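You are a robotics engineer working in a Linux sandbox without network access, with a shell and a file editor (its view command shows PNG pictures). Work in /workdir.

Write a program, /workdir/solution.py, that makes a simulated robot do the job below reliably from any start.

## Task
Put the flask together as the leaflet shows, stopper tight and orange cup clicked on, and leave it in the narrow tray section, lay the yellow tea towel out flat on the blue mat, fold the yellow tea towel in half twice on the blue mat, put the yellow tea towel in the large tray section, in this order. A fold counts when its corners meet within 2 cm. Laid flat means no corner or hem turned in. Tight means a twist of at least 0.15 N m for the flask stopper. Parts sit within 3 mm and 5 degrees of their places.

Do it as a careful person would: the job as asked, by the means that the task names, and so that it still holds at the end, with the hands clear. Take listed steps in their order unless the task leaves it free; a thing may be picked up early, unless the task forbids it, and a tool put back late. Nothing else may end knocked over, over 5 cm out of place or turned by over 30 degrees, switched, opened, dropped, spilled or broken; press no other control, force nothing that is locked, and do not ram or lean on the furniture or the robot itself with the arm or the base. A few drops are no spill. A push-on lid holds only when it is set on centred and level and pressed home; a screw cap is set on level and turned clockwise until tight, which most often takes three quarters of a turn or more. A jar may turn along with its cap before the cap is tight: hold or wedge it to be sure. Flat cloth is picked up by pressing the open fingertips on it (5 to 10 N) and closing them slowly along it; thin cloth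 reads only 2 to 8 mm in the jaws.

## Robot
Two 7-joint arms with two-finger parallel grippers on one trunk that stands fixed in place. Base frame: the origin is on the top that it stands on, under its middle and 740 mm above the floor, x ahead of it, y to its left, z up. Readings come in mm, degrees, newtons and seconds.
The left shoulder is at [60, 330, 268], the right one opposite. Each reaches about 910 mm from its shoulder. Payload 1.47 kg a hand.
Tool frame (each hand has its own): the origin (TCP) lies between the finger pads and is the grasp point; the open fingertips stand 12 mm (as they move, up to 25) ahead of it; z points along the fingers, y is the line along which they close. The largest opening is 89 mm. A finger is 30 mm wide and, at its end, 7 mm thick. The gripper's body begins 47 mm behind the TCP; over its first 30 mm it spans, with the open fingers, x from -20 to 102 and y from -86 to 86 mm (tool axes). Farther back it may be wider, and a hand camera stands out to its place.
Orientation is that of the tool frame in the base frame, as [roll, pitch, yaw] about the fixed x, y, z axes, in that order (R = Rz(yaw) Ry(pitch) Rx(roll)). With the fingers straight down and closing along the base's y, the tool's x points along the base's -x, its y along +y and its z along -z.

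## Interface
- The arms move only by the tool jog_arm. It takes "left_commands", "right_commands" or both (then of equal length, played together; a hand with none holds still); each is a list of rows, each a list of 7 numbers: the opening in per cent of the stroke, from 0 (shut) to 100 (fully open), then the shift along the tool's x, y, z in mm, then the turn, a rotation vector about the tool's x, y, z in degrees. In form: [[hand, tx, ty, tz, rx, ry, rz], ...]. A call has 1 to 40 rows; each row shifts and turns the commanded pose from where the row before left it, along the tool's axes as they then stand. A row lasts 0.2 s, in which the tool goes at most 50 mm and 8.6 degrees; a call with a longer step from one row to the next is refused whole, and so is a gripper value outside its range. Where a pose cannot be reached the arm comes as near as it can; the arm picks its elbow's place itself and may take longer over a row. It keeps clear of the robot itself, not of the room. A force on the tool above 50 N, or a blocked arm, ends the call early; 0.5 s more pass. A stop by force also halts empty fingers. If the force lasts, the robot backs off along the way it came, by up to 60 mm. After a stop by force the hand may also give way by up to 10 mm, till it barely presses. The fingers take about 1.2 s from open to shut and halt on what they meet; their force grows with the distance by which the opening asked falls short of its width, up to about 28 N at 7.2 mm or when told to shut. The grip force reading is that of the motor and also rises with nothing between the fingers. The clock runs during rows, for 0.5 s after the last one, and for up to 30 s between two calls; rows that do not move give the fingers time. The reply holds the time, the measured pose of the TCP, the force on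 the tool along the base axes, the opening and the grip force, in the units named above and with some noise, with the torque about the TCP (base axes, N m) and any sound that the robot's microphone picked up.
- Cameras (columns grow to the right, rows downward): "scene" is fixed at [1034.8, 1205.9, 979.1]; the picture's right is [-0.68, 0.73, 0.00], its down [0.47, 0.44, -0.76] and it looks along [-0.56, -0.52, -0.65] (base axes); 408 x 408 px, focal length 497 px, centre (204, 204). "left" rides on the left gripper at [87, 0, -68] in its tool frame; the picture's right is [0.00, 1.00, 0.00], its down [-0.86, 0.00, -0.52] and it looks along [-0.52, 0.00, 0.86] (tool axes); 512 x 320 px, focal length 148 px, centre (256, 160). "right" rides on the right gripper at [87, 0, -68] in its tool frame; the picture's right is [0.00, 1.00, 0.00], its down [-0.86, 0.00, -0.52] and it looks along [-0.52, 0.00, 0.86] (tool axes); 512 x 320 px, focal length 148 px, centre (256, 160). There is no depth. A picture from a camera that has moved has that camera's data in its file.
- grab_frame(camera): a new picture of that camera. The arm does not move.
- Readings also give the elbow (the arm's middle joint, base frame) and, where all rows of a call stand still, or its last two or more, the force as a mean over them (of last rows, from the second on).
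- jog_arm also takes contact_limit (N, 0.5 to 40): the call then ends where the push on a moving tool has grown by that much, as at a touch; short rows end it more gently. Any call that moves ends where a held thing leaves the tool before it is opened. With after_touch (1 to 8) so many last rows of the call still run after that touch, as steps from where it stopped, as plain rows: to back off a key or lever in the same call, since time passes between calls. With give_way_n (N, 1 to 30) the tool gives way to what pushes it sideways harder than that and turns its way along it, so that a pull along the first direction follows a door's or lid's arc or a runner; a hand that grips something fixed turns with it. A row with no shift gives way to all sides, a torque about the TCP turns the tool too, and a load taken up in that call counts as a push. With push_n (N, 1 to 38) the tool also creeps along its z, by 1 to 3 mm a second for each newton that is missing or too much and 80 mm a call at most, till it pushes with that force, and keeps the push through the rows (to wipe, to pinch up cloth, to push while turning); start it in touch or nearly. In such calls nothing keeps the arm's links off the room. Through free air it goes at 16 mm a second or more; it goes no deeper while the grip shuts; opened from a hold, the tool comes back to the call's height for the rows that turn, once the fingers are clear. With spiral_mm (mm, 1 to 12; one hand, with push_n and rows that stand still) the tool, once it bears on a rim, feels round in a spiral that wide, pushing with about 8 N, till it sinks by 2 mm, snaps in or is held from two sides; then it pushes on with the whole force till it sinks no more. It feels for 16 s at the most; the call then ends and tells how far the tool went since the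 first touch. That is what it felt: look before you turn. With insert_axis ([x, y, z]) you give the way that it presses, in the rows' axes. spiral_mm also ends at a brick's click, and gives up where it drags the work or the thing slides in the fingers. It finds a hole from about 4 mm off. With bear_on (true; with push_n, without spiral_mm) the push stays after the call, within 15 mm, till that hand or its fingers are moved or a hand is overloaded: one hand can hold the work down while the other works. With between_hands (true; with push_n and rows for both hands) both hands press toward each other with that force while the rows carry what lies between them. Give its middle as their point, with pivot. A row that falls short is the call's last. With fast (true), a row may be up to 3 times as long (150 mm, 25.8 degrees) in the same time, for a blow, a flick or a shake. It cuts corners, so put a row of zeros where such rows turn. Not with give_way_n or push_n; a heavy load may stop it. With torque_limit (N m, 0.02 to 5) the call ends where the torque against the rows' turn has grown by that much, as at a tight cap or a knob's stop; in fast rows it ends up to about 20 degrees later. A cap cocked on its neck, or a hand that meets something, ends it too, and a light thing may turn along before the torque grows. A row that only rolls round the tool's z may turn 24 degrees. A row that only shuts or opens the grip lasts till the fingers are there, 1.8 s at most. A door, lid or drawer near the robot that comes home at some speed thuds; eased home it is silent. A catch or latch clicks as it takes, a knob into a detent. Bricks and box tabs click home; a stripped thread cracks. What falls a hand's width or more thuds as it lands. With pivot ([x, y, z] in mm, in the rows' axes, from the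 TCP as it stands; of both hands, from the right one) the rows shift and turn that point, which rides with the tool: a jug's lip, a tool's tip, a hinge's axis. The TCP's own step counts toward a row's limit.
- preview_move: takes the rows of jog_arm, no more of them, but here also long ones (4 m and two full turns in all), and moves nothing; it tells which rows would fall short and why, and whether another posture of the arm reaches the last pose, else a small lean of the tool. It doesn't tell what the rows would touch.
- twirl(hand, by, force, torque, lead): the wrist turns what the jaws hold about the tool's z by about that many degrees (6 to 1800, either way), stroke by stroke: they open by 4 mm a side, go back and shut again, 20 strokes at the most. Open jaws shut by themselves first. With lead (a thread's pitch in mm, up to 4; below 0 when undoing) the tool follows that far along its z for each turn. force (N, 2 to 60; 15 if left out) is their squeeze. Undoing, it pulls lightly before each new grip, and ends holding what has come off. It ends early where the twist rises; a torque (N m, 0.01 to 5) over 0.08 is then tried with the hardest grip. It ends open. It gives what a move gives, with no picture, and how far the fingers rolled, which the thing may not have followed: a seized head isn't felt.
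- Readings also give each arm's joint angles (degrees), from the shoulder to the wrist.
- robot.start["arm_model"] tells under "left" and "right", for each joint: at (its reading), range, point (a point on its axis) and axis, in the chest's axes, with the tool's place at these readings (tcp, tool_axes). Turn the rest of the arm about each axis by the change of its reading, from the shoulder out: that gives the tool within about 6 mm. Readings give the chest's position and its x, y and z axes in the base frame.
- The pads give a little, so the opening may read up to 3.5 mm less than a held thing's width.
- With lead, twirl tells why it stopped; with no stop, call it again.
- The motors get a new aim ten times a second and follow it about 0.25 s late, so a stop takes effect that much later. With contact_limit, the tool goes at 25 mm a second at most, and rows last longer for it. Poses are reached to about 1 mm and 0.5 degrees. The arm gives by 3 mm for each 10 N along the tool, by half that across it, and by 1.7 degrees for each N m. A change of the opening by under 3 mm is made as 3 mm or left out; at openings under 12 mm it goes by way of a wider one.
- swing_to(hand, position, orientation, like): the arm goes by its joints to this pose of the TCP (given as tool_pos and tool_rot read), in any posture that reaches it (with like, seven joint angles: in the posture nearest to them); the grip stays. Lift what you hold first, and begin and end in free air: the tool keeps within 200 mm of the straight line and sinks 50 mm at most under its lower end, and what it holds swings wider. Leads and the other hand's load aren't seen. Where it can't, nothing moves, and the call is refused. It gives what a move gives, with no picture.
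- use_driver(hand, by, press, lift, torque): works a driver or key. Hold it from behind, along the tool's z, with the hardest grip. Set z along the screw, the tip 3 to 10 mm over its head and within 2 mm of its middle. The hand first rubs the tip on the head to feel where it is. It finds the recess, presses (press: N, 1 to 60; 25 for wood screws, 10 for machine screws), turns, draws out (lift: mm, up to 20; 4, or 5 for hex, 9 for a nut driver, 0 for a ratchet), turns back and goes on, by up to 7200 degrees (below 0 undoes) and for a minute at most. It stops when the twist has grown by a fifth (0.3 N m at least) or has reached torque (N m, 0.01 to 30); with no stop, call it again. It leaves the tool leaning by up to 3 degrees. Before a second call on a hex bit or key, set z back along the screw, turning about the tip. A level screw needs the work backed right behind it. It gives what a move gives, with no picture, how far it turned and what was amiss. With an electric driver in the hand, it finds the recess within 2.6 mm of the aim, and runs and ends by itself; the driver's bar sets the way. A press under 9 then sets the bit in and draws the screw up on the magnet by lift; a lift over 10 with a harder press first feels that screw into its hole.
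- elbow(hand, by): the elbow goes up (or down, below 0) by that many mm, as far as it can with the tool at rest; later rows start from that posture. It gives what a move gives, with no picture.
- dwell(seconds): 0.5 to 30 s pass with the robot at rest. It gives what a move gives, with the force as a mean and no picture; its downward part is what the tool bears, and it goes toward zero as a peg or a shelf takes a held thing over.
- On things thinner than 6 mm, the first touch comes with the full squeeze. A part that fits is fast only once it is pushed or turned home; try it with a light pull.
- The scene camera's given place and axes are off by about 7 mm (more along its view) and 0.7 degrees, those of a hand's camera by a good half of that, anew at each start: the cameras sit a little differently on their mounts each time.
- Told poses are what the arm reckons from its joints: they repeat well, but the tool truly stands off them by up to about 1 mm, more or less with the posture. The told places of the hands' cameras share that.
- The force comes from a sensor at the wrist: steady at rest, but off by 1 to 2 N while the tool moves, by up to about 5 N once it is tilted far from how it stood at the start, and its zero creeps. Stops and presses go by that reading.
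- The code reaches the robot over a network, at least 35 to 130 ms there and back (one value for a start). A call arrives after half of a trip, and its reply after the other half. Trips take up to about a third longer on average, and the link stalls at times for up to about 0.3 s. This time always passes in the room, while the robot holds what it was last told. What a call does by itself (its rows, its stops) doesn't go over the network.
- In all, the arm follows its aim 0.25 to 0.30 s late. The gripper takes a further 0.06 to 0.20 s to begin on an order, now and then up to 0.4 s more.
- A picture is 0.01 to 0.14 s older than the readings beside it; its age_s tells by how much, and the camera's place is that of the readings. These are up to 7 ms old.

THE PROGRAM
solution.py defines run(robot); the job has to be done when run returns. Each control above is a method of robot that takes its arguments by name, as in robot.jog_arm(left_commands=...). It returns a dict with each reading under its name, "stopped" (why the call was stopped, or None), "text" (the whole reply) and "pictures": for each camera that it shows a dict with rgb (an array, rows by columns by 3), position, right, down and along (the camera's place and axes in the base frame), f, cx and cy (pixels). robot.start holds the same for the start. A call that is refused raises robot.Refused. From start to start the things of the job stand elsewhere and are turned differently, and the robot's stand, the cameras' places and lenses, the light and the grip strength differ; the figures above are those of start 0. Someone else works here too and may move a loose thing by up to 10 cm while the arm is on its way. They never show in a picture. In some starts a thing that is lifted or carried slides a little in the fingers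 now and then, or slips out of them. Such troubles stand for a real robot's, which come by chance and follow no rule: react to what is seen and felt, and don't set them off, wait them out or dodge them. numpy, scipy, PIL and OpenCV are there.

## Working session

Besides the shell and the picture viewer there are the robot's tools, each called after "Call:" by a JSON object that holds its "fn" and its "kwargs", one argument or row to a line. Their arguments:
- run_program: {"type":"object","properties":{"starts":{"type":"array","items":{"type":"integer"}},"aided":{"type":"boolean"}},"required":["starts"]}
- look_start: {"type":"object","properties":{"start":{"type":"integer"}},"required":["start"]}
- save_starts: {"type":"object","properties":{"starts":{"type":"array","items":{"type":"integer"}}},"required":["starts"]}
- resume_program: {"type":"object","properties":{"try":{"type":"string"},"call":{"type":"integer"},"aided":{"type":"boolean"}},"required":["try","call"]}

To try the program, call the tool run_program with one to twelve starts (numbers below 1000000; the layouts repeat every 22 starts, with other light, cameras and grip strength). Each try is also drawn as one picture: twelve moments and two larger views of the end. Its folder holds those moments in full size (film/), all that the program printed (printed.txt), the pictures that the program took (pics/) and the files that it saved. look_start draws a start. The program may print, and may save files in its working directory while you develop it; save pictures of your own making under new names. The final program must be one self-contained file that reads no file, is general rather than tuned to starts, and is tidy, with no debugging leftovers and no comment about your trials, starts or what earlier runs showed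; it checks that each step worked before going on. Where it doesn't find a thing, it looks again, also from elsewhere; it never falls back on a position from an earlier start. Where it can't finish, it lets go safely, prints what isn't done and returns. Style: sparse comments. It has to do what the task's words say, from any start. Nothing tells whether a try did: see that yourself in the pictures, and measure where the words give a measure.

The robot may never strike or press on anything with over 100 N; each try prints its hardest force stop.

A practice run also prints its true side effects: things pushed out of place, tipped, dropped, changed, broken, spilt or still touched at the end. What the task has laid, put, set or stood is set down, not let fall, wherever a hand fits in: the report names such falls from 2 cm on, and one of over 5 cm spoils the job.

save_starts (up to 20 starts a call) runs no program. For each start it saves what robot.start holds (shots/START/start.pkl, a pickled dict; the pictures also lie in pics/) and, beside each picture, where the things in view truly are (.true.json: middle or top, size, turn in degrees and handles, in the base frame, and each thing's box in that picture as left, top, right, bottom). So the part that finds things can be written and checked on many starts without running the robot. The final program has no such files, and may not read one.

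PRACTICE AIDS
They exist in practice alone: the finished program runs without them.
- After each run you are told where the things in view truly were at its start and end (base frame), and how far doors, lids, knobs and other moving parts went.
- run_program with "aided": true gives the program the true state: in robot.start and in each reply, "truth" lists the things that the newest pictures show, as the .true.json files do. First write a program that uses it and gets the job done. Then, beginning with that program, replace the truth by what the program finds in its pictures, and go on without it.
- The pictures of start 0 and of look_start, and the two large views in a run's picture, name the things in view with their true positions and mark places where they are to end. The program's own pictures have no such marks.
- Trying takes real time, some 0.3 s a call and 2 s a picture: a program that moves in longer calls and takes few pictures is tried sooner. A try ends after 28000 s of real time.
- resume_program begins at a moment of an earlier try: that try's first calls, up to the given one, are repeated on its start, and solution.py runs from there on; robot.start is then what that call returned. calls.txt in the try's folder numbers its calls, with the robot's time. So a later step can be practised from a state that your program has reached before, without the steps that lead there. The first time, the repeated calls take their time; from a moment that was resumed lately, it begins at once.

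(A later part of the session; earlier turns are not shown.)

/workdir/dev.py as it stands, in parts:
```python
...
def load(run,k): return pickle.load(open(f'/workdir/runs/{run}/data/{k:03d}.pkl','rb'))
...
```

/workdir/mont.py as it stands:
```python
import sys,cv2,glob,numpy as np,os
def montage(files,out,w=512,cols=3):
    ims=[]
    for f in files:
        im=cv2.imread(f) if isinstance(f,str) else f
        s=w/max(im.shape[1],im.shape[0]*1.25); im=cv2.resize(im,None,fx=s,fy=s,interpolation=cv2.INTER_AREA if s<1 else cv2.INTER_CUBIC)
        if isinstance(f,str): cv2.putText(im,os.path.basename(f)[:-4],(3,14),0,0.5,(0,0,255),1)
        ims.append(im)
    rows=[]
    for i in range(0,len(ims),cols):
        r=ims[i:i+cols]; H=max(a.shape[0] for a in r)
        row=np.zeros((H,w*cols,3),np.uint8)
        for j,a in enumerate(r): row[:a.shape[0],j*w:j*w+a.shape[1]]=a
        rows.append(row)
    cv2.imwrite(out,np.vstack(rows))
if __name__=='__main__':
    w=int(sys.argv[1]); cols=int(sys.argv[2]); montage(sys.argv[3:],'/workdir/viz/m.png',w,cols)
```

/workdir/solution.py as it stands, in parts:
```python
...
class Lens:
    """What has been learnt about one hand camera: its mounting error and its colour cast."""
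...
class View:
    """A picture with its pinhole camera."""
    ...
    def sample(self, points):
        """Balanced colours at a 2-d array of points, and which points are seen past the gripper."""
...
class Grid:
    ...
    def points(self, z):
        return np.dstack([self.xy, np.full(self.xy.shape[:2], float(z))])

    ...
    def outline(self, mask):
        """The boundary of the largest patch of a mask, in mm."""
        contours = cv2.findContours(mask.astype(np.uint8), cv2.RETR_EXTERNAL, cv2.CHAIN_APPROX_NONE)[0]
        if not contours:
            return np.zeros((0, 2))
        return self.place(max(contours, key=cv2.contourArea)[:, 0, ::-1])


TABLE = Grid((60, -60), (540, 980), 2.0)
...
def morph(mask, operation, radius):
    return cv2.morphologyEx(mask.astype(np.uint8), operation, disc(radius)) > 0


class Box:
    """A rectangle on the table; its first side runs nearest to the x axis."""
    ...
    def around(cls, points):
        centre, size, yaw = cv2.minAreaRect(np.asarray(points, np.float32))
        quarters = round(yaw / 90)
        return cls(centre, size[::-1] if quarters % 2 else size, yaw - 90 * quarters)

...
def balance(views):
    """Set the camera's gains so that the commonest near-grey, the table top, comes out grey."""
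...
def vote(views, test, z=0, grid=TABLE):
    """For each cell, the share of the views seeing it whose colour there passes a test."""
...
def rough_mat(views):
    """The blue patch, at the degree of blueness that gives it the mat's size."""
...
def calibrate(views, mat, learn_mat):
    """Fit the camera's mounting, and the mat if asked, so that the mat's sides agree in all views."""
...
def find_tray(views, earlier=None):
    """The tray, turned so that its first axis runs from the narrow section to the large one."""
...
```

Call:
{"fn": "run_program", "kwargs": {
  "starts": [117,118,119,120,121,122,123,124,125,126,127,128]
}}

```text
start 117: the program ran to its end; ended at 1518 s after 814 calls; force stops 0; side effects: none; picture: runs/065_start117/film.png
truly, at the start (base frame, mm): narrow tray section top [174.0, 774.0, 6.0], turned 92.0 degrees; flask body middle [129.0, 602.0, 68.0], turned 78.0 degrees; tea strainer middle [499.0, 586.0, 21.0], turned 38.0 degrees; white cup middle [288.0, 591.0, 20.0], turned 71.0 degrees; flask stopper middle [398.0, 591.0, 16.0], turned -27.0 degrees; orange cup middle [211.0, 595.0, 26.0], turned 96.0 degrees; yellow tea towel middle [287.0, 313.0, 20.0], its own corners [[329.0, 278.0, 2.0], [247.0, 232.0, 2.0], [202.0, 308.0, 2.0], [369.0, 470.0, 2.0]], 30% lying open; blue mat top [267.0, 277.0, 1.0], turned 90.0 degrees; large tray section top [343.0, 780.0, 6.0], turned 92.0 degrees; flask leaflet middle [-48.0, 659.0, 133.0], turned 88.0 degrees; green shorts middle [281.0, -122.0, 30.0], its own corners (two of the hem, then the upper outer ends) [[232.0, -80.0, 1.0], [252.0, -188.0, 1.0], [270.0, -208.0, 35.0], [178.0, -118.0, 2.0]], the middle of its top edge [308.0, -204.0, 49.0], 23%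 lying open; picnic tray middle [301.0, 778.0, 14.0], turned 92.0 degrees
truly, at the end (base frame, mm): narrow tray section top [174.0, 774.0, 6.0], turned 92.0 degrees; flask body middle [172.0, 820.0, 74.0], turned 75.0 degrees; orange cup middle [172.0, 820.0, 144.0], turned 96.0 degrees; yellow tea towel middle [349.0, 781.0, 10.0], its own corners [[466.0, 730.0, 10.0], [465.0, 732.0, 7.0], [454.0, 728.0, 27.0], [459.0, 724.0, 12.0]], 26% lying open; blue mat top [267.0, 277.0, 1.0], turned 90.0 degrees; large tray section top [343.0, 780.0, 6.0], turned 92.0 degrees; picnic tray middle [301.0, 778.0, 14.0], turned 92.0 degrees; green shorts middle [281.0, -122.0, 30.0], its own corners (two of the hem, then the upper outer ends) [[232.0, -80.0, 1.0], [252.0, -188.0, 1.0], [270.0, -208.0, 35.0], [178.0, -118.0, 2.0]], the middle of its top edge [308.0, -204.0, 49.0], 23% lying open; long divider middle [172.0, 1111.0, 27.0], turned 180.0 degrees; short divider middle [172.0, 1143.0, 27.0], turned -180.0 degrees; short divider middle [172.0, 1175.0, 27.0], turned -180.0 degrees; divider stand middle [172.0, 1175.0, 10.0], turned 90.0 degrees

start 118: the program ran to its end; ended at 998 s after 512 calls; force stops 0; side effects: none; picture: runs/065_start118/film.png
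truly, at the start (base frame, mm): narrow tray section top [152.0, 825.0, 6.0], turned 90.0 degrees; flask body middle [127.0, 639.0, 68.0], turned 82.0 degrees; tea strainer middle [454.0, 678.0, 21.0], turned 151.0 degrees; white cup middle [390.0, 654.0, 20.0], turned 39.0 degrees; flask stopper middle [469.0, 610.0, 16.0], turned 168.0 degrees; orange cup middle [269.0, 653.0, 26.0], turned -162.0 degrees; yellow tea towel middle [286.0, 377.0, 21.0], its own corners [[320.0, 323.0, 2.0], [236.0, 297.0, 5.0], [300.0, 359.0, 50.0], [376.0, 514.0, 3.0]], 27% lying open; blue mat top [267.0, 327.0, 1.0], turned 90.0 degrees; large tray section top [321.0, 825.0, 6.0], turned 90.0 degrees; flask leaflet middle [-73.0, 654.0, 133.0], turned 91.0 degrees; green shorts middle [281.0, -72.0, 30.0], its own corners (two of the hem, then the upper outer ends) [[232.0, -30.0, 1.0], [252.0, -138.0, 1.0], [270.0, -158.0, 35.0], [178.0, -68.0, 2.0]], the middle of its top edge [308.0, -154.0, 49.0], 23% lying open; picnic tray middle [279.0, 825.0, 14.0], turned 90.0 degrees
truly, at the end (base frame, mm): narrow tray section top [151.0, 825.0, 6.0], turned 90.0 degrees; flask body middle [154.0, 871.0, 74.0], turned 75.0 degrees; orange cup middle [154.0, 871.0, 144.0], turned -112.0 degrees; yellow tea towel middle [326.0, 828.0, 9.0], its own corners [[438.0, 772.0, 11.0], [434.0, 770.0, 12.0], [435.0, 763.0, 7.0], [433.0, 762.0, 12.0]], 27% lying open; blue mat top [267.0, 327.0, 1.0], turned 90.0 degrees; large tray section top [320.0, 825.0, 6.0], turned 90.0 degrees; picnic tray middle [278.0, 825.0, 14.0], turned 90.0 degrees; green shorts middle [281.0, -72.0, 30.0], its own corners (two of the hem, then the upper outer ends) [[232.0, -30.0, 1.0], [252.0, -138.0, 1.0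], [270.0, -158.0, 35.0], [178.0, -68.0, 2.0]], the middle of its top edge [308.0, -154.0, 49.0], 23% lying open; long divider middle [172.0, 1161.0, 27.0], turned 180.0 degrees; short divider middle [172.0, 1193.0, 27.0], turned 180.0 degrees; folded beige shorts middle [286.0, -433.0, 24.0], turned 91.0 degrees; short divider middle [172.0, 1225.0, 27.0], turned 180.0 degrees; divider stand middle [172.0, 1225.0, 10.0], turned 90.0 degrees; folded blue shorts middle [294.0, -430.0, 8.0], turned 89.0 degrees

start 119: the program ran to its end; ended at 798 s after 408 calls; force stops 0; side effects: none; picture: runs/065_start119/film.png
truly, at the start (base frame, mm): narrow tray section top [149.0, 815.0, 6.0], turned 93.0 degrees; flask body middle [136.0, 630.0, 68.0], turned -138.0 degrees; tea strainer middle [483.0, 784.0, 21.0], turned -160.0 degrees; white cup middle [359.0, 660.0, 20.0], turned 93.0 degrees; flask stopper middle [441.0, 619.0, 16.0], turned 165.0 degrees; orange cup middle [237.0, 642.0, 26.0], turned 90.0 degrees; yellow tea towel middle [239.0, 373.0, 21.0], its own corners [[265.0, 339.0, 2.0], [192.0, 292.0, 4.0], [263.0, 346.0, 50.0], [353.0, 489.0, 2.0]], 24% lying open; blue mat top [267.0, 327.0, 1.0], turned 90.0 degrees; large tray section top [318.0, 823.0, 6.0], turned 93.0 degrees; flask leaflet middle [-46.0, 698.0, 133.0], turned 82.0 degrees; green shorts middle [281.0, -72.0, 30.0], its own corners (two of the hem, then the upper outer ends) [[232.0, -30.0, 1.0], [252.0, -138.0, 1.0], [270.0, -158.0, 35.0], [178.0, -68.0, 2.0]], the middle of its top edge [308.0, -154.0, 49.0], 23% lying open; picnic tray middle [276.0, 821.0, 14.0], turned 93.0 degrees
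truly, at the end (base frame, mm): narrow tray section top [149.0, 815.0, 6.0], turned 93.0 degrees; flask body middle [150.0, 861.0, 74.0], turned -135.0 degrees; orange cup middle [150.0, 861.0, 144.0], turned 129.0 degrees; yellow tea towel middle [323.0, 822.0, 10.0], its own corners [[422.0, 750.0, 13.0], [427.0, 750.0, 8.0], [421.0, 758.0, 8.0], [428.0, 761.0, 7.0]], 27% lying open; blue mat top [267.0, 327.0, 1.0], turned 90.0 degrees; large tray section top [318.0, 823.0, 6.0], turned 93.0 degrees; picnic tray middle [276.0, 821.0, 14.0], turned 93.0 degrees; green shorts middle [281.0, -72.0, 30.0], its own corners (two of the hem, then the upper outer ends) [[232.0, -30.0, 1.0], [252.0, -138.0, 1.0], [270.0, -158.0, 35.0], [178.0, -68.0, 2.0]], the middle of its top edge [308.0, -154.0, 49.0], 23% lying open; long divider middle [172.0, 1161.0, 27.0], turned 180.0 degrees; short divider middle [172.0, 1193.0, 27.0], turned -180.0 degrees; folded beige shorts middle [286.0, -433.0, 24.0], turned 91.0 degrees; flask leaflet middle [-46.0, 698.0, 133.0], turned 82.0 degrees; short divider middle [172.0, 1225.0, 27.0], turned -180.0 degrees; divider stand middle [172.0, 1225.0, 10.0], turned 90.0 degrees; folded blue shorts middle [294.0, -430.0, 8.0], turned 89.0 degrees

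start 120: the program ran to its end; ended at 847 s after 417 calls; force stops 0; side effects: none; picture: runs/065_start120/film.png
truly, at the start (base frame, mm): narrow tray section top [138.0, 748.0, 6.0], turned 92.0 degrees; flask body middle [129.0, 578.0, 68.0], turned -172.0 degrees; tea strainer middle [463.0, 601.0, 21.0], turned -44.0 degrees; white cup middle [320.0, 592.0, 20.0], turned 96.0 degrees; flask stopper middle [382.0, 592.0, 16.0], turned 90.0 degrees; orange cup middle [237.0, 592.0, 26.0], turned 90.0 degrees; yellow tea towel middle [296.0, 328.0, 18.0], its own corners [[337.0, 298.0, 2.0], [254.0, 252.0, 2.0], [164.0, 336.0, 2.0], [371.0, 480.0, 2.0]], 32% lying open; blue mat top [267.0, 277.0, 1.0], turned 90.0 degrees; large tray section top [307.0, 753.0, 6.0], turned 92.0 degrees; flask leaflet middle [-58.0, 624.0, 133.0], turned 93.0 degrees; green shorts middle [281.0, -122.0, 30.0], its own corners (two of the hem, then the upper outer ends) [[232.0, -80.0, 1.0], [252.0, -188.0, 1.0], [270.0, -208.0, 35.0], [178.0, -118.0, 2.0]], the middle of its top edge [308.0, -204.0, 49.0], 23% lying open; picnic tray middle [265.0, 752.0, 14.0], turned 92.0 degrees
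truly, at the end (base frame, mm): narrow tray section top [138.0, 748.0, 6.0], turned 92.0 degrees; flask body middle [138.0, 794.0, 74.0], turned -165.0 degrees; orange cup middle [138.0, 794.0, 144.0], turned 159.0 degrees; yellow tea towel middle [308.0, 756.0, 9.0], its own corners [[413.0, 693.0, 13.0], [411.0, 693.0, 15.0], [417.0, 692.0, 11.0], [416.0, 689.0, 13.0]], 26% lying open; blue mat top [267.0, 277.0, 1.0], turned 90.0 degrees; large tray section top [307.0, 753.0, 6.0], turned 92.0 degrees; picnic tray middle [265.0, 752.0, 14.0], turned 92.0 degrees; green shorts middle [281.0, -122.0, 30.0], its own corners (two of the hem, then the upper outer ends) [[232.0, -80.0, 1.0], [252.0, -188.0, 1.0], [270.0, -208.0, 35.0], [178.0, -118.0, 2.0]], the middle of its top edge [308.0, -204.0, 49.0], 23% lying open; long divider middle [172.0, 1111.0, 27.0], turned 180.0 degrees; short divider middle [172.0, 1143.0, 27.0], turned 180.0 degrees; flask leaflet middle [-58.0, 624.0, 133.0], turned 93.0 degrees; short divider middle [172.0, 1175.0, 27.0], turned 180.0 degrees

start 121: the program ran to its end; ended at 3691 s after 1911 calls; force stops 0; side effects: none; picture: runs/065_start121/film.png
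truly, at the start (base frame, mm): narrow tray section top [174.0, 823.0, 6.0], turned 89.0 degrees; flask body middle [131.0, 649.0, 68.0], turned 99.0 degrees; tea strainer middle [407.0, 676.0, 21.0], turned -167.0 degrees; white cup middle [321.0, 642.0, 20.0], turned 55.0 degrees; flask stopper middle [414.0, 596.0, 16.0], turned 168.0 degrees; orange cup middle [236.0, 632.0, 26.0], turned 90.0 degrees; yellow tea towel middle [265.0, 394.0, 18.0], its own corners [[315.0, 359.0, 2.0], [261.0, 300.0, 2.0], [253.0, 391.0, 51.0], [295.0, 577.0, 2.0]], 30% lying open; blue mat top [267.0, 327.0, 1.0], turned 90.0 degrees; large tray section top [343.0, 819.0, 6.0], turned 89.0 degrees; flask leaflet middle [-61.0, 664.0, 133.0], turned 86.0 degrees; green shorts middle [281.0, -72.0, 30.0], its own corners (two of the hem, then the upper outer ends) [[232.0, -30.0, 1.0], [252.0, -138.0, 1.0], [270.0, -158.0, 35.0], [178.0, -68.0, 2.0]], the middle of its top edge [308.0, -154.0, 49.0], 23% lying open; picnic tray middle [301.0, 820.0, 14.0], turned 89.0 degrees
truly, at the end (base frame, mm): narrow tray section top [174.0, 824.0, 6.0], turned 89.0 degrees; flask body middle [178.0, 870.0, 74.0], turned 104.0 degrees; orange cup middle [178.0, 870.0, 144.0], turned 90.0 degrees; yellow tea towel middle [377.0, 356.0, 3.0], its own corners [[530.0, 152.0, -2.0], [242.0, 150.0, 7.0], [249.0, 577.0, 19.0], [506.0, 541.0, -11.0]], 90% lying open; blue mat top [267.0, 327.0, 1.0], turned 90.0 degrees; large tray section top [343.0, 820.0, 6.0], turned 89.0 degrees
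Not finished: the towel is not folded and in the tray (the towel could not be laid out flat).

start 122: the program ran to its end; ended at 731 s after 372 calls; force stops 0; side effects: none; picture: runs/065_start122/film.png
truly, at the start (base frame, mm): narrow tray section top [135.0, 767.0, 6.0], turned 92.0 degrees; flask body middle [128.0, 595.0, 68.0], turned -129.0 degrees; tea strainer middle [470.0, 622.0, 21.0], turned 179.0 degrees; white cup middle [325.0, 591.0, 20.0], turned 90.0 degrees; flask stopper middle [404.0, 615.0, 16.0], turned 105.0 degrees; orange cup middle [227.0, 599.0, 26.0], turned 65.0 degrees; yellow tea towel middle [309.0, 352.0, 22.0], its own corners [[358.0, 311.0, 2.0], [261.0, 276.0, 2.0], [333.0, 340.0, 49.0], [401.0, 507.0, 2.0]], 28% lying open; blue mat top [267.0, 277.0, 1.0], turned 90.0 degrees; large tray section top [304.0, 774.0, 6.0], turned 92.0 degrees; flask leaflet middle [-52.0, 670.0, 133.0], turned 86.0 degrees; green shorts middle [281.0, -122.0, 30.0], its own corners (two of the hem, then the upper outer ends) [[232.0, -80.0, 1.0], [252.0, -188.0, 1.0], [270.0, -208.0, 35.0], [178.0, -118.0, 2.0]], the middle of its top edge [308.0, -204.0, 49.0], 23% lying open; picnic tray middle [262.0, 772.0, 14.0], turned 92.0 degrees
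truly, at the end (base frame, mm): narrow tray section top [135.0, 767.0, 6.0], turned 92.0 degrees; flask body middle [134.0, 813.0, 74.0], turned -135.0 degrees; orange cup middle [134.0, 813.0, 144.0], turned 114.0 degrees; yellow tea towel middle [308.0, 772.0, 9.0], its own corners [[418.0, 718.0, 13.0], [417.0, 719.0, 15.0], [423.0, 716.0, 9.0], [422.0, 716.0, 11.0]], 27% lying open; blue mat top [267.0, 277.0, 1.0], turned 90.0 degrees; large tray section top [304.0, 774.0, 6.0], turned 92.0 degrees; picnic tray middle [262.0, 772.0, 14.0], turned 92.0 degrees; green shorts middle [281.0, -122.0, 30.0], its own corners (two of the hem, then the upper outer ends) [[232.0, -80.0, 1.0], [252.0, -188.0, 1.0], [270.0, -208.0, 35.0], [178.0, -118.0, 2.0]], the middle of its top edge [308.0, -204.0, 49.0], 23% lying open; long divider middle [172.0, 1111.0, 27.0], turned 180.0 degrees; short divider middle [172.0, 1143.0, 27.0], turned 180.0 degrees; flask leaflet middle [-52.0, 670.0, 133.0], turned 86.0 degrees; short divider middle [172.0, 1175.0, 27.0], turned 180.0 degrees; divider stand middle [172.0, 1175.0, 10.0], turned 90.0 degrees

start 123: the program ran to its end; ended at 807 s after 389 calls; force stops 0; side effects: none; picture: runs/065_start123/film.png
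truly, at the start (base frame, mm): narrow tray section top [175.0, 823.0, 6.0], turned 93.0 degrees; flask body middle [120.0, 658.0, 68.0], turned -94.0 degrees; tea strainer middle [450.0, 645.0, 21.0], turned -120.0 degrees; white cup middle [319.0, 632.0, 20.0], turned 102.0 degrees; flask stopper middle [393.0, 649.0, 16.0], turned 77.0 degrees; orange cup middle [201.0, 646.0, 26.0], turned 98.0 degrees; yellow tea towel middle [289.0, 390.0, 20.0], its own corners [[330.0, 377.0, 2.0], [289.0, 297.0, 3.0], [311.0, 383.0, 42.0], [320.0, 551.0, 2.0]], 26% lying open; blue mat top [267.0, 327.0, 1.0], turned 90.0 degrees; large tray section top [344.0, 832.0, 6.0], turned 93.0 degrees; flask leaflet middle [-86.0, 649.0, 133.0], turned 90.0 degrees; green shorts middle [281.0, -72.0, 30.0], its own corners (two of the hem, then the upper outer ends) [[232.0, -30.0, 1.0], [252.0, -138.0, 1.0], [270.0, -158.0, 35.0], [178.0, -68.0, 2.0]], the middle of its top edge [308.0, -154.0, 49.0], 23% lying open; picnic tray middle [302.0, 830.0, 14.0], turned 93.0 degrees
truly, at the end (base frame, mm): narrow tray section top [175.0, 823.0, 6.0], turned 93.0 degrees; flask body middle [175.0, 871.0, 74.0], turned -105.0 degrees; orange cup middle [175.0, 871.0, 144.0], turned 99.0 degrees; yellow tea towel middle [352.0, 835.0, 9.0], its own corners [[466.0, 777.0, 11.0], [463.0, 775.0, 12.0], [464.0, 782.0, 7.0], [464.0, 777.0, 9.0]], 26% lying open; blue mat top [267.0, 327.0, 1.0], turned 90.0 degrees; large tray section top [344.0, 832.0, 6.0], turned 93.0 degrees; picnic tray middle [302.0, 830.0, 14.0], turned 93.0 degrees; green shorts middle [281.0, -72.0, 30.0], its own corners (two of the hem, then the upper outer ends) [[232.0, -30.0, 1.0], [252.0, -138.0, 1.0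], [270.0, -158.0, 35.0], [178.0, -68.0, 2.0]], the middle of its top edge [308.0, -154.0, 49.0], 23% lying open; long divider middle [172.0, 1161.0, 27.0], turned 180.0 degrees; short divider middle [172.0, 1193.0, 27.0], turned -180.0 degrees; folded beige shorts middle [286.0, -433.0, 24.0], turned 91.0 degrees; short divider middle [172.0, 1225.0, 27.0], turned -180.0 degrees; folded blue shorts middle [294.0, -430.0, 8.0], turned 89.0 degrees

start 124: the program ran to its end; ended at 832 s after 425 calls; force stops 0; side effects: none; picture: runs/065_start124/film.png
truly, at the start (base frame, mm): narrow tray section top [149.0, 790.0, 6.0], turned 90.0 degrees; flask body middle [136.0, 625.0, 68.0], turned -32.0 degrees; tea strainer middle [458.0, 636.0, 21.0], turned 97.0 degrees; white cup middle [309.0, 632.0, 20.0], turned 91.0 degrees; flask stopper middle [373.0, 637.0, 16.0], turned -154.0 degrees; orange cup middle [237.0, 623.0, 26.0], turned 172.0 degrees; yellow tea towel middle [284.0, 381.0, 22.0], its own corners [[330.0, 365.0, 2.0], [276.0, 287.0, 2.0], [311.0, 390.0, 53.0], [295.0, 526.0, 2.0]], 24% lying open; blue mat top [267.0, 327.0, 1.0], turned 90.0 degrees; large tray section top [318.0, 790.0, 6.0], turned 90.0 degrees; flask leaflet middle [-78.0, 678.0, 133.0], turned 90.0 degrees; green shorts middle [281.0, -72.0, 30.0], its own corners (two of the hem, then the upper outer ends) [[232.0, -30.0, 1.0], [252.0, -138.0, 1.0], [270.0, -158.0, 35.0], [178.0, -68.0, 2.0]], the middle of its top edge [308.0, -154.0, 49.0], 23% lying open; picnic tray middle [276.0, 790.0, 14.0], turned 90.0 degrees
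truly, at the end (base frame, mm): narrow tray section top [149.0, 790.0, 6.0], turned 90.0 degrees; flask body middle [149.0, 835.0, 74.0], turned -41.0 degrees; orange cup middle [149.0, 835.0, 144.0], turned -129.0 degrees; yellow tea towel middle [323.0, 792.0, 11.0], its own corners [[430.0, 724.0, 14.0], [427.0, 728.0, 20.0], [431.0, 734.0, 12.0], [417.0, 725.0, 7.0]], 26% lying open; blue mat top [267.0, 327.0, 1.0], turned 90.0 degrees; large tray section top [318.0, 790.0, 6.0], turned 90.0 degrees; picnic tray middle [276.0, 790.0, 14.0], turned 90.0 degrees; green shorts middle [281.0, -72.0, 30.0], its own corners (two of the hem, then the upper outer ends) [[232.0, -30.0, 1.0], [252.0, -138.0, 1.0], [270.0, -158.0, 35.0], [178.0, -68.0, 2.0]], the middle of its top edge [308.0, -154.0, 49.0], 23% lying open; long divider middle [172.0, 1161.0, 27.0], turned 180.0 degrees; folded beige shorts middle [286.0, -433.0, 24.0], turned 91.0 degrees; short divider middle [172.0, 1193.0, 27.0], turned 180.0 degrees; folded blue shorts middle [294.0, -430.0, 8.0], turned 89.0 degrees

start 125: the program ran to its end; ended at 1172 s after 571 calls; force stops 0; side effects: none; picture: runs/065_start125/film.png
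truly, at the start (base frame, mm): narrow tray section top [158.0, 829.0, 6.0], turned 84.0 degrees; flask body middle [135.0, 643.0, 68.0], turned 93.0 degrees; tea strainer middle [480.0, 614.0, 21.0], turned 31.0 degrees; white cup middle [318.0, 637.0, 20.0], turned 96.0 degrees; flask stopper middle [390.0, 653.0, 16.0], turned 177.0 degrees; orange cup middle [231.0, 635.0, 26.0], turned 93.0 degrees; yellow tea towel middle [230.0, 423.0, 21.0], its own corners [[259.0, 395.0, 2.0], [186.0, 344.0, 2.0], [239.0, 411.0, 42.0], [272.0, 566.0, 2.0]], 23% lying open; blue mat top [267.0, 327.0, 1.0], turned 90.0 degrees; large tray section top [326.0, 812.0, 6.0], turned 84.0 degrees; flask leaflet middle [-47.0, 656.0, 133.0], turned 93.0 degrees; green shorts middle [281.0, -72.0, 30.0], its own corners (two of the hem, then the upper outer ends) [[232.0, -30.0, 1.0], [252.0, -138.0, 1.0], [270.0, -158.0, 35.0], [178.0, -68.0, 2.0]], the middle of its top edge [308.0, -154.0, 49.0], 23% lying open; picnic tray middle [284.0, 816.0, 14.0], turned 84.0 degrees
truly, at the end (base frame, mm): narrow tray section top [158.0, 829.0, 6.0], turned 84.0 degrees; flask body middle [166.0, 876.0, 74.0], turned 94.0 degrees; orange cup middle [166.0, 876.0, 144.0], turned 93.0 degrees; yellow tea towel middle [326.0, 809.0, 10.0], its own corners [[422.0, 728.0, 7.0], [412.0, 748.0, 9.0], [418.0, 735.0, 24.0], [422.0, 733.0, 11.0]], 26% lying open; blue mat top [267.0, 327.0, 1.0], turned 90.0 degrees; large tray section top [326.0, 812.0, 6.0], turned 84.0 degrees; picnic tray middle [284.0, 816.0, 14.0], turned 84.0 degrees; green shorts middle [281.0, -72.0, 30.0], its own corners (two of the hem, then the upper outer ends) [[232.0, -30.0, 1.0], [252.0, -138.0, 1.0],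 [270.0, -158.0, 35.0], [178.0, -68.0, 2.0]], the middle of its top edge [308.0, -154.0, 49.0], 23% lying open; long divider middle [172.0, 1161.0, 27.0], turned 180.0 degrees; folded beige shorts middle [286.0, -433.0, 24.0], turned 91.0 degrees; folded blue shorts middle [294.0, -430.0, 8.0], turned 89.0 degrees

start 126: the program ran to its end; ended at 58 s after 39 calls; force stops 0; side effects: none; picture: runs/065_start126/film.png
truly, at the start (base frame, mm): narrow tray section top [138.0, 829.0, 6.0], turned 87.0 degrees; flask body middle [116.0, 644.0, 68.0], turned -44.0 degrees; tea strainer middle [450.0, 677.0, 21.0], turned 90.0 degrees; white cup middle [338.0, 649.0, 20.0], turned 99.0 degrees; flask stopper middle [408.0, 594.0, 16.0], turned 120.0 degrees; orange cup middle [224.0, 640.0, 26.0], turned 88.0 degrees; yellow tea towel middle [269.0, 352.0, 21.0], its own corners [[315.0, 305.0, 3.0], [224.0, 270.0, 4.0], [270.0, 329.0, 55.0], [381.0, 471.0, 2.0]], 25% lying open; blue mat top [267.0, 327.0, 1.0], turned 90.0 degrees; large tray section top [307.0, 821.0, 6.0], turned 87.0 degrees; flask leaflet middle [-52.0, 699.0, 133.0], turned 87.0 degrees; green shorts middle [281.0, -72.0, 30.0], its own corners (two of the hem, then the upper outer ends) [[232.0, -30.0, 1.0], [252.0, -138.0, 1.0], [270.0, -158.0, 35.0], [178.0, -68.0, 2.0]], the middle of its top edge [308.0, -154.0, 49.0], 23% lying open; picnic tray middle [265.0, 823.0, 14.0], turned 87.0 degrees
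truly, at the end (base frame, mm): narrow tray section top [138.0, 829.0, 6.0], turned 87.0 degrees; flask body middle [116.0, 644.0, 68.0], turned -44.0 degrees; tea strainer middle [450.0, 677.0, 21.0], turned 90.0 degrees; white cup middle [338.0, 649.0, 20.0], turned 99.0 degrees; flask stopper middle [408.0, 594.0, 16.0], turned 120.0 degrees; orange cup middle [224.0, 640.0, 26.0], turned 88.0 degrees; yellow tea towel middle [269.0, 352.0, 21.0], its own corners [[315.0, 305.0, 3.0], [224.0, 270.0, 4.0], [270.0, 329.0, 55.0], [381.0, 471.0, 2.0]], 25% lying open; blue mat top [267.0, 327.0, 1.0], turned 90.0 degrees; large tray section top [307.0, 821.0, 6.0], turned 87.0 degrees
Not finished: the flask is not together and in the tray, and the towel is not laid out, folded and stowed (the mat is not in sight).

start 127: the program ran to its end; ended at 136 s after 82 calls; force stops 0; side effects: none; picture: runs/065_start127/film.png
truly, at the start (base frame, mm): narrow tray section top [172.0, 830.0, 6.0], turned 88.0 degrees; flask body middle [128.0, 652.0, 68.0], turned -20.0 degrees; tea strainer middle [414.0, 673.0, 21.0], turned -101.0 degrees; white cup middle [287.0, 634.0, 20.0], turned 95.0 degrees; flask stopper middle [380.0, 619.0, 16.0], turned -177.0 degrees; orange cup middle [213.0, 640.0, 26.0], turned 89.0 degrees; yellow tea towel middle [282.0, 376.0, 18.0], its own corners [[333.0, 358.0, 2.0], [281.0, 281.0, 2.0], [179.0, 363.0, 2.0], [316.0, 547.0, 2.0]], 30% lying open; blue mat top [267.0, 327.0, 1.0], turned 90.0 degrees; large tray section top [341.0, 824.0, 6.0], turned 88.0 degrees; flask leaflet middle [-51.0, 660.0, 133.0], turned 89.0 degrees; green shorts middle [281.0, -72.0, 30.0], its own corners (two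 of the hem, then the upper outer ends) [[232.0, -30.0, 1.0], [252.0, -138.0, 1.0], [270.0, -158.0, 35.0], [178.0, -68.0, 2.0]], the middle of its top edge [308.0, -154.0, 49.0], 23% lying open; picnic tray middle [299.0, 825.0, 14.0], turned 88.0 degrees
truly, at the end (base frame, mm): narrow tray section top [172.0, 830.0, 6.0], turned 88.0 degrees; flask body middle [434.0, 203.0, 69.0], turned -98.0 degrees; tea strainer middle [427.0, 286.0, 12.0], turned -170.0 degrees; white cup middle [287.0, 634.0, 20.0], turned 95.0 degrees; flask stopper middle [380.0, 619.0, 16.0], turned -177.0 degrees; orange cup middle [213.0, 640.0, 26.0], turned 89.0 degrees; yellow tea towel middle [282.0, 376.0, 18.0], its own corners [[333.0, 358.0, 2.0], [281.0, 281.0, 2.0], [179.0, 363.0, 2.0], [316.0, 547.0, 2.0]], 30% lying open; blue mat top [267.0, 327.0, 1.0], turned 90.0 degrees; large tray section top [341.0, 824.0, 6.0], turned 88.0 degrees; green shorts middle [281.0, -72.0, 30.0], its own corners (two of the hem, then the upper outer ends) [[232.0, -30.0, 1.0], [252.0, -138.0, 1.0], [270.0, -158.0, 35.0], [178.0, -68.0, 2.0]], the middle of its top edge [308.0, -154.0, 49.0], 23% lying open
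Not finished: the flask is not together and in the tray, and the towel is not laid out, folded and stowed (the left hand does not reach [296. 344. 235.]).

start 128: the program ran to its end; ended at 827 s after 431 calls; force stops 1, the hardest at 50 N; side effects: none; picture: runs/065_start128/film.png
truly, at the start (base frame, mm): narrow tray section top [142.0, 826.0, 6.0], turned 91.0 degrees; flask body middle [112.0, 646.0, 68.0], turned 37.0 degrees; tea strainer middle [464.0, 669.0, 21.0], turned 69.0 degrees; white cup middle [414.0, 608.0, 21.0], turned -89.0 degrees; flask stopper middle [345.0, 643.0, 16.0], turned -1.0 degrees; orange cup middle [259.0, 636.0, 26.0], turned 91.0 degrees; yellow tea towel middle [291.0, 354.0, 21.0], its own corners [[334.0, 321.0, 2.0], [238.0, 284.0, 2.0], [261.0, 337.0, 66.0], [383.0, 510.0, 2.0]], 27% lying open; blue mat top [267.0, 327.0, 1.0], turned 90.0 degrees; large tray section top [311.0, 829.0, 6.0], turned 91.0 degrees; flask leaflet middle [-51.0, 694.0, 133.0], turned 93.0 degrees; green shorts middle [281.0, -72.0, 30.0], its own corners (two of the hem, then the upper outer ends) [[232.0, -30.0, 1.0], [252.0, -138.0, 1.0], [270.0, -158.0, 35.0], [178.0, -68.0, 2.0]], the middle of its top edge [308.0, -154.0, 49.0], 23% lying open; picnic tray middle [269.0, 828.0, 14.0], turned 91.0 degrees
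truly, at the end (base frame, mm): narrow tray section top [142.0, 826.0, 6.0], turned 91.0 degrees; flask body middle [142.0, 873.0, 74.0], turned 45.0 degrees; orange cup middle [142.0, 873.0, 144.0], turned 91.0 degrees; yellow tea towel middle [314.0, 830.0, 9.0], its own corners [[420.0, 771.0, 11.0], [416.0, 772.0, 13.0], [428.0, 770.0, 9.0], [429.0, 767.0, 12.0]], 27% lying open; blue mat top [267.0, 327.0, 1.0], turned 90.0 degrees; large tray section top [311.0, 829.0, 6.0], turned 91.0 degrees; picnic tray middle [269.0, 828.0, 14.0], turned 91.0 degrees; green shorts middle [281.0, -72.0, 30.0], its own corners (two of the hem, then the upper outer ends) [[232.0, -30.0, 1.0], [252.0, -138.0, 1.0], [270.0, -158.0, 35.0], [178.0, -68.0, 2.0]], the middle of its top edge [308.0, -154.0, 49.0], 23% lying open; long divider middle [172.0, 1161.0, 27.0], turned 180.0 degrees; short divider middle [172.0, 1193.0, 27.0], turned 180.0 degrees; short divider middle [172.0, 1225.0, 27.0], turned 180.0 degrees; folded beige shorts middle [286.0, -433.0, 24.0], turned 91.0 degrees; flask leaflet middle [-51.0, 694.0, 133.0], turned 93.0 degrees; folded blue shorts middle [294.0, -430.0, 8.0], turned 89.0 degrees
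```

```bash
cd /workdir; ls runs/065_start126/ runs/065_start126/pics | head -50; ls runs/065_start127/pics | tr '\n' ' '; cat runs/065_start126/pics/*left.json | head -c 700; ls runs/065_start121/pics | wc -l; head -5 runs/065_start121/calls.txt
```

```text
runs/065_start126/:
calls.txt
film
film.png
pics
printed.txt
solution.py

runs/065_start126/pics:
000_left.json
000_left.png
000_right.json
000_right.png
000_scene.json
000_scene.png
003_left.json
003_left.png
006_left.json
006_left.png
008_right.json
008_right.png
011_right.json
011_right.png
013_right.json
013_right.png
017_left.json
017_left.png
020_left.json
020_left.png
022_left.json
022_left.png
026_left.json
026_left.png
028_left.json
028_left.png
031_left.json
031_left.png
034_left.json
034_left.png
036_left.json
036_left.png
039_left.json
039_left.png
041_left.json
041_left.png
044_left.json
044_left.png
000_left.json 000_left.png 000_right.json 000_right.png 000_scene.json 000_scene.png 003_left.json 003_left.png 006_left.json 006_left.png 008_right.json 008_right.png 011_right.json 011_right.png 013_right.json 013_right.png 017_left.json 017_left.png 020_left.json 020_left.png 022_left.json 022_left.png 027_left.json 027_left.png 030_left.json 030_left.png 049_left.json 049_left.png 052_left.json 052_left.png 060_left.json 060_left.png 063_left.json 063_left.png 067_left.json 067_left.png 070_left.json 070_left.png 086_left.json 086_left.png 090_left.json 090_left.png 092_left.json 092_left.png 094_left.json 094_left.png 097_left.json 097_left.png {"position": [-17.0, 730.9, 379.0], "right": [0.0014, 1.0, 0.0011], "down": [0.8564, -0.0018, 0.5163], "along": [0.5163, 0.0002, -0.8564], "f": 148.3, "cx": 256.0, "cy": 160.0, "age_s": 0.022}{"position": [331.0, 686.3, 327.6], "right": [1.0, -0.005, -0.0009],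 "down": [-0.0038, -0.855, 0.5187], "along": [-0.0034, -0.5187, -0.855], "f": 148.3, "cx": 256.0, "cy": 160.0, "age_s": 0.046}{"position": [437.5, 620.5, 327.1], "right": [-0.001, -1.0, 0.0006], "down": [-0.8551, 0.0011, 0.5185], "along": [-0.5185, 0.0001, -0.8551], "f": 148.3, "cx": 256.0, "cy": 160.0, "age_s": 0.027}{"position": [330.3, 512.6, 307.2], "right": [-1.0, 0.0009, -0.0004], "down": [0.0006, 0.8551, 0.5186], "along": [0.0008386
1 1.0 s jog_arm
2 3.4 s swing_to
3 3.5 s grab_frame
4 6.8 s swing_to
5 6.8 s grab_frame
```

View /workdir/runs/065_start126/film.png

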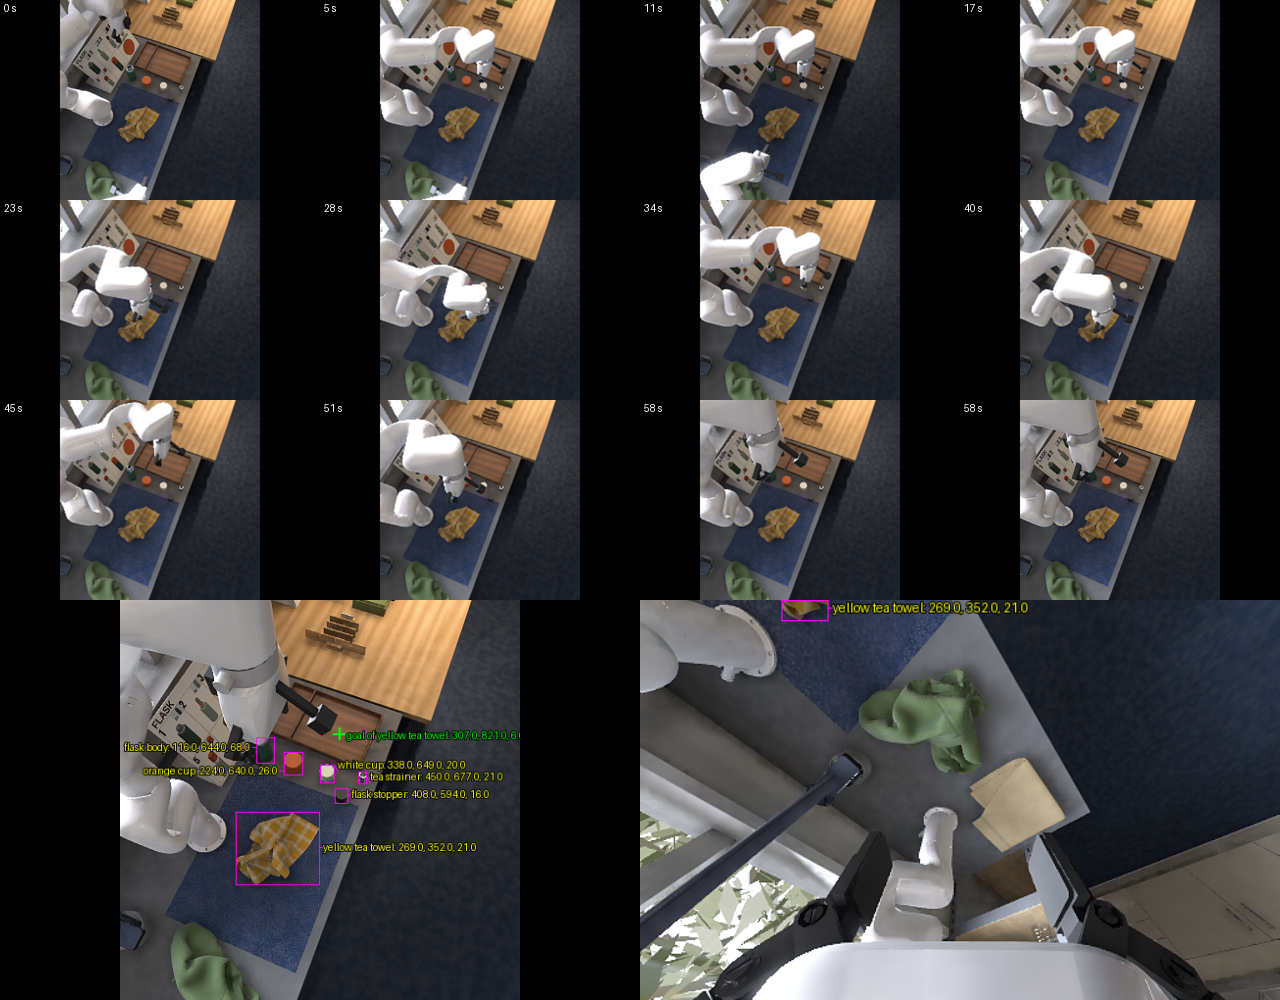

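```bash
cd /workdir; cat > un.py <<'E'
import glob,json,cv2,numpy as np
import solution as S
from solution import *
def pics(run,cam=None):
    out=[]
    for f in sorted(glob.glob(f'runs/{run}/pics/*.json'),key=lambda f:int(f.split('/')[-1].split('_')[0])):
        k,c=f.split('/')[-1][:-5].split('_')[:2]
        if int(k)==0 or f.endswith('true.json'): continue
        out.append((int(k),c,f))
    return out
def pic(f):
    d=json.load(open(f)); d['rgb']=cv2.imread(f[:-4]+'png')[...,::-1]; return d
def survey(run):
    P=pics(run); lens={LEFT:Lens(),RIGHT:Lens()}
    vs=[View(pic(f),lens[c]) for k,c,f in P[:8]]
    views,others=vs[:2]+vs[5:7],vs[2:5]
    balance(views); balance(others)
    mat=calibrate(views+vs[7:],rough_mat(views),True); calibrate(others,mat,False)
    return P,lens,mat,find_tray(views),views
E
cat > t_m126.py <<'E'
from un import *
from mont import montage
P=pics('065_start126'); lens={LEFT:Lens(),RIGHT:Lens()}
vs=[View(pic(f),lens[c]) for k,c,f in P[:8]]
views=vs[:2]+vs[5:7]
balance(views); print(lens[LEFT].gain)
towel=vote(views,is_yellow)>0.3; ims=[]
for level in np.arange(0.12, 0.4, 0.04):
    blue = vote(views, lambda warm, red: (warm < -level) & (warm < red - level / 2)) > 0.4
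    mask = morph(blue | towel, cv2.MORPH_CLOSE, 5) & (TABLE.xy[..., 0] < 490)
    o = TABLE.outline(morph(mask, cv2.MORPH_OPEN, 20))
    if len(o)>10: b=Box.around(o); print(level,len(o),b.centre,b.size)
    ims.append(np.dstack([(mask*255).astype(np.uint8)]*3))
top=[np.clip(v.sample(TABLE.points(0))[0]*v.sample(TABLE.points(0))[1][...,None],0,255).astype(np.uint8)[...,::-1].copy() for v in views]
montage(top+ims[::2],'viz/m.png',480,4)
E
python3 t_m126.py
```

```text
[1.10149315 1.06360775 0.85356521]
0.12 351 [271.22213745 345.35153198] [178.74060059 291.07965088]
0.16 350 [270.65219116 345.68225098] [177.79199219 292.203125  ]
0.2 350 [270.65219116 345.68225098] [177.79199219 292.203125  ]
0.24000000000000002 350 [270.65219116 345.68225098] [177.79199219 292.203125  ]
0.28 350 [270.65219116 345.68225098] [177.79199219 292.203125  ]
0.32000000000000006 350 [270.65219116 345.68225098] [177.79199219 292.203125  ]
0.36000000000000004 350 [270.65219116 345.68225098] [177.79199219 292.203125  ]
0.4 350 [270.65219116 345.68225098] [177.79199219 292.203125  ]
```

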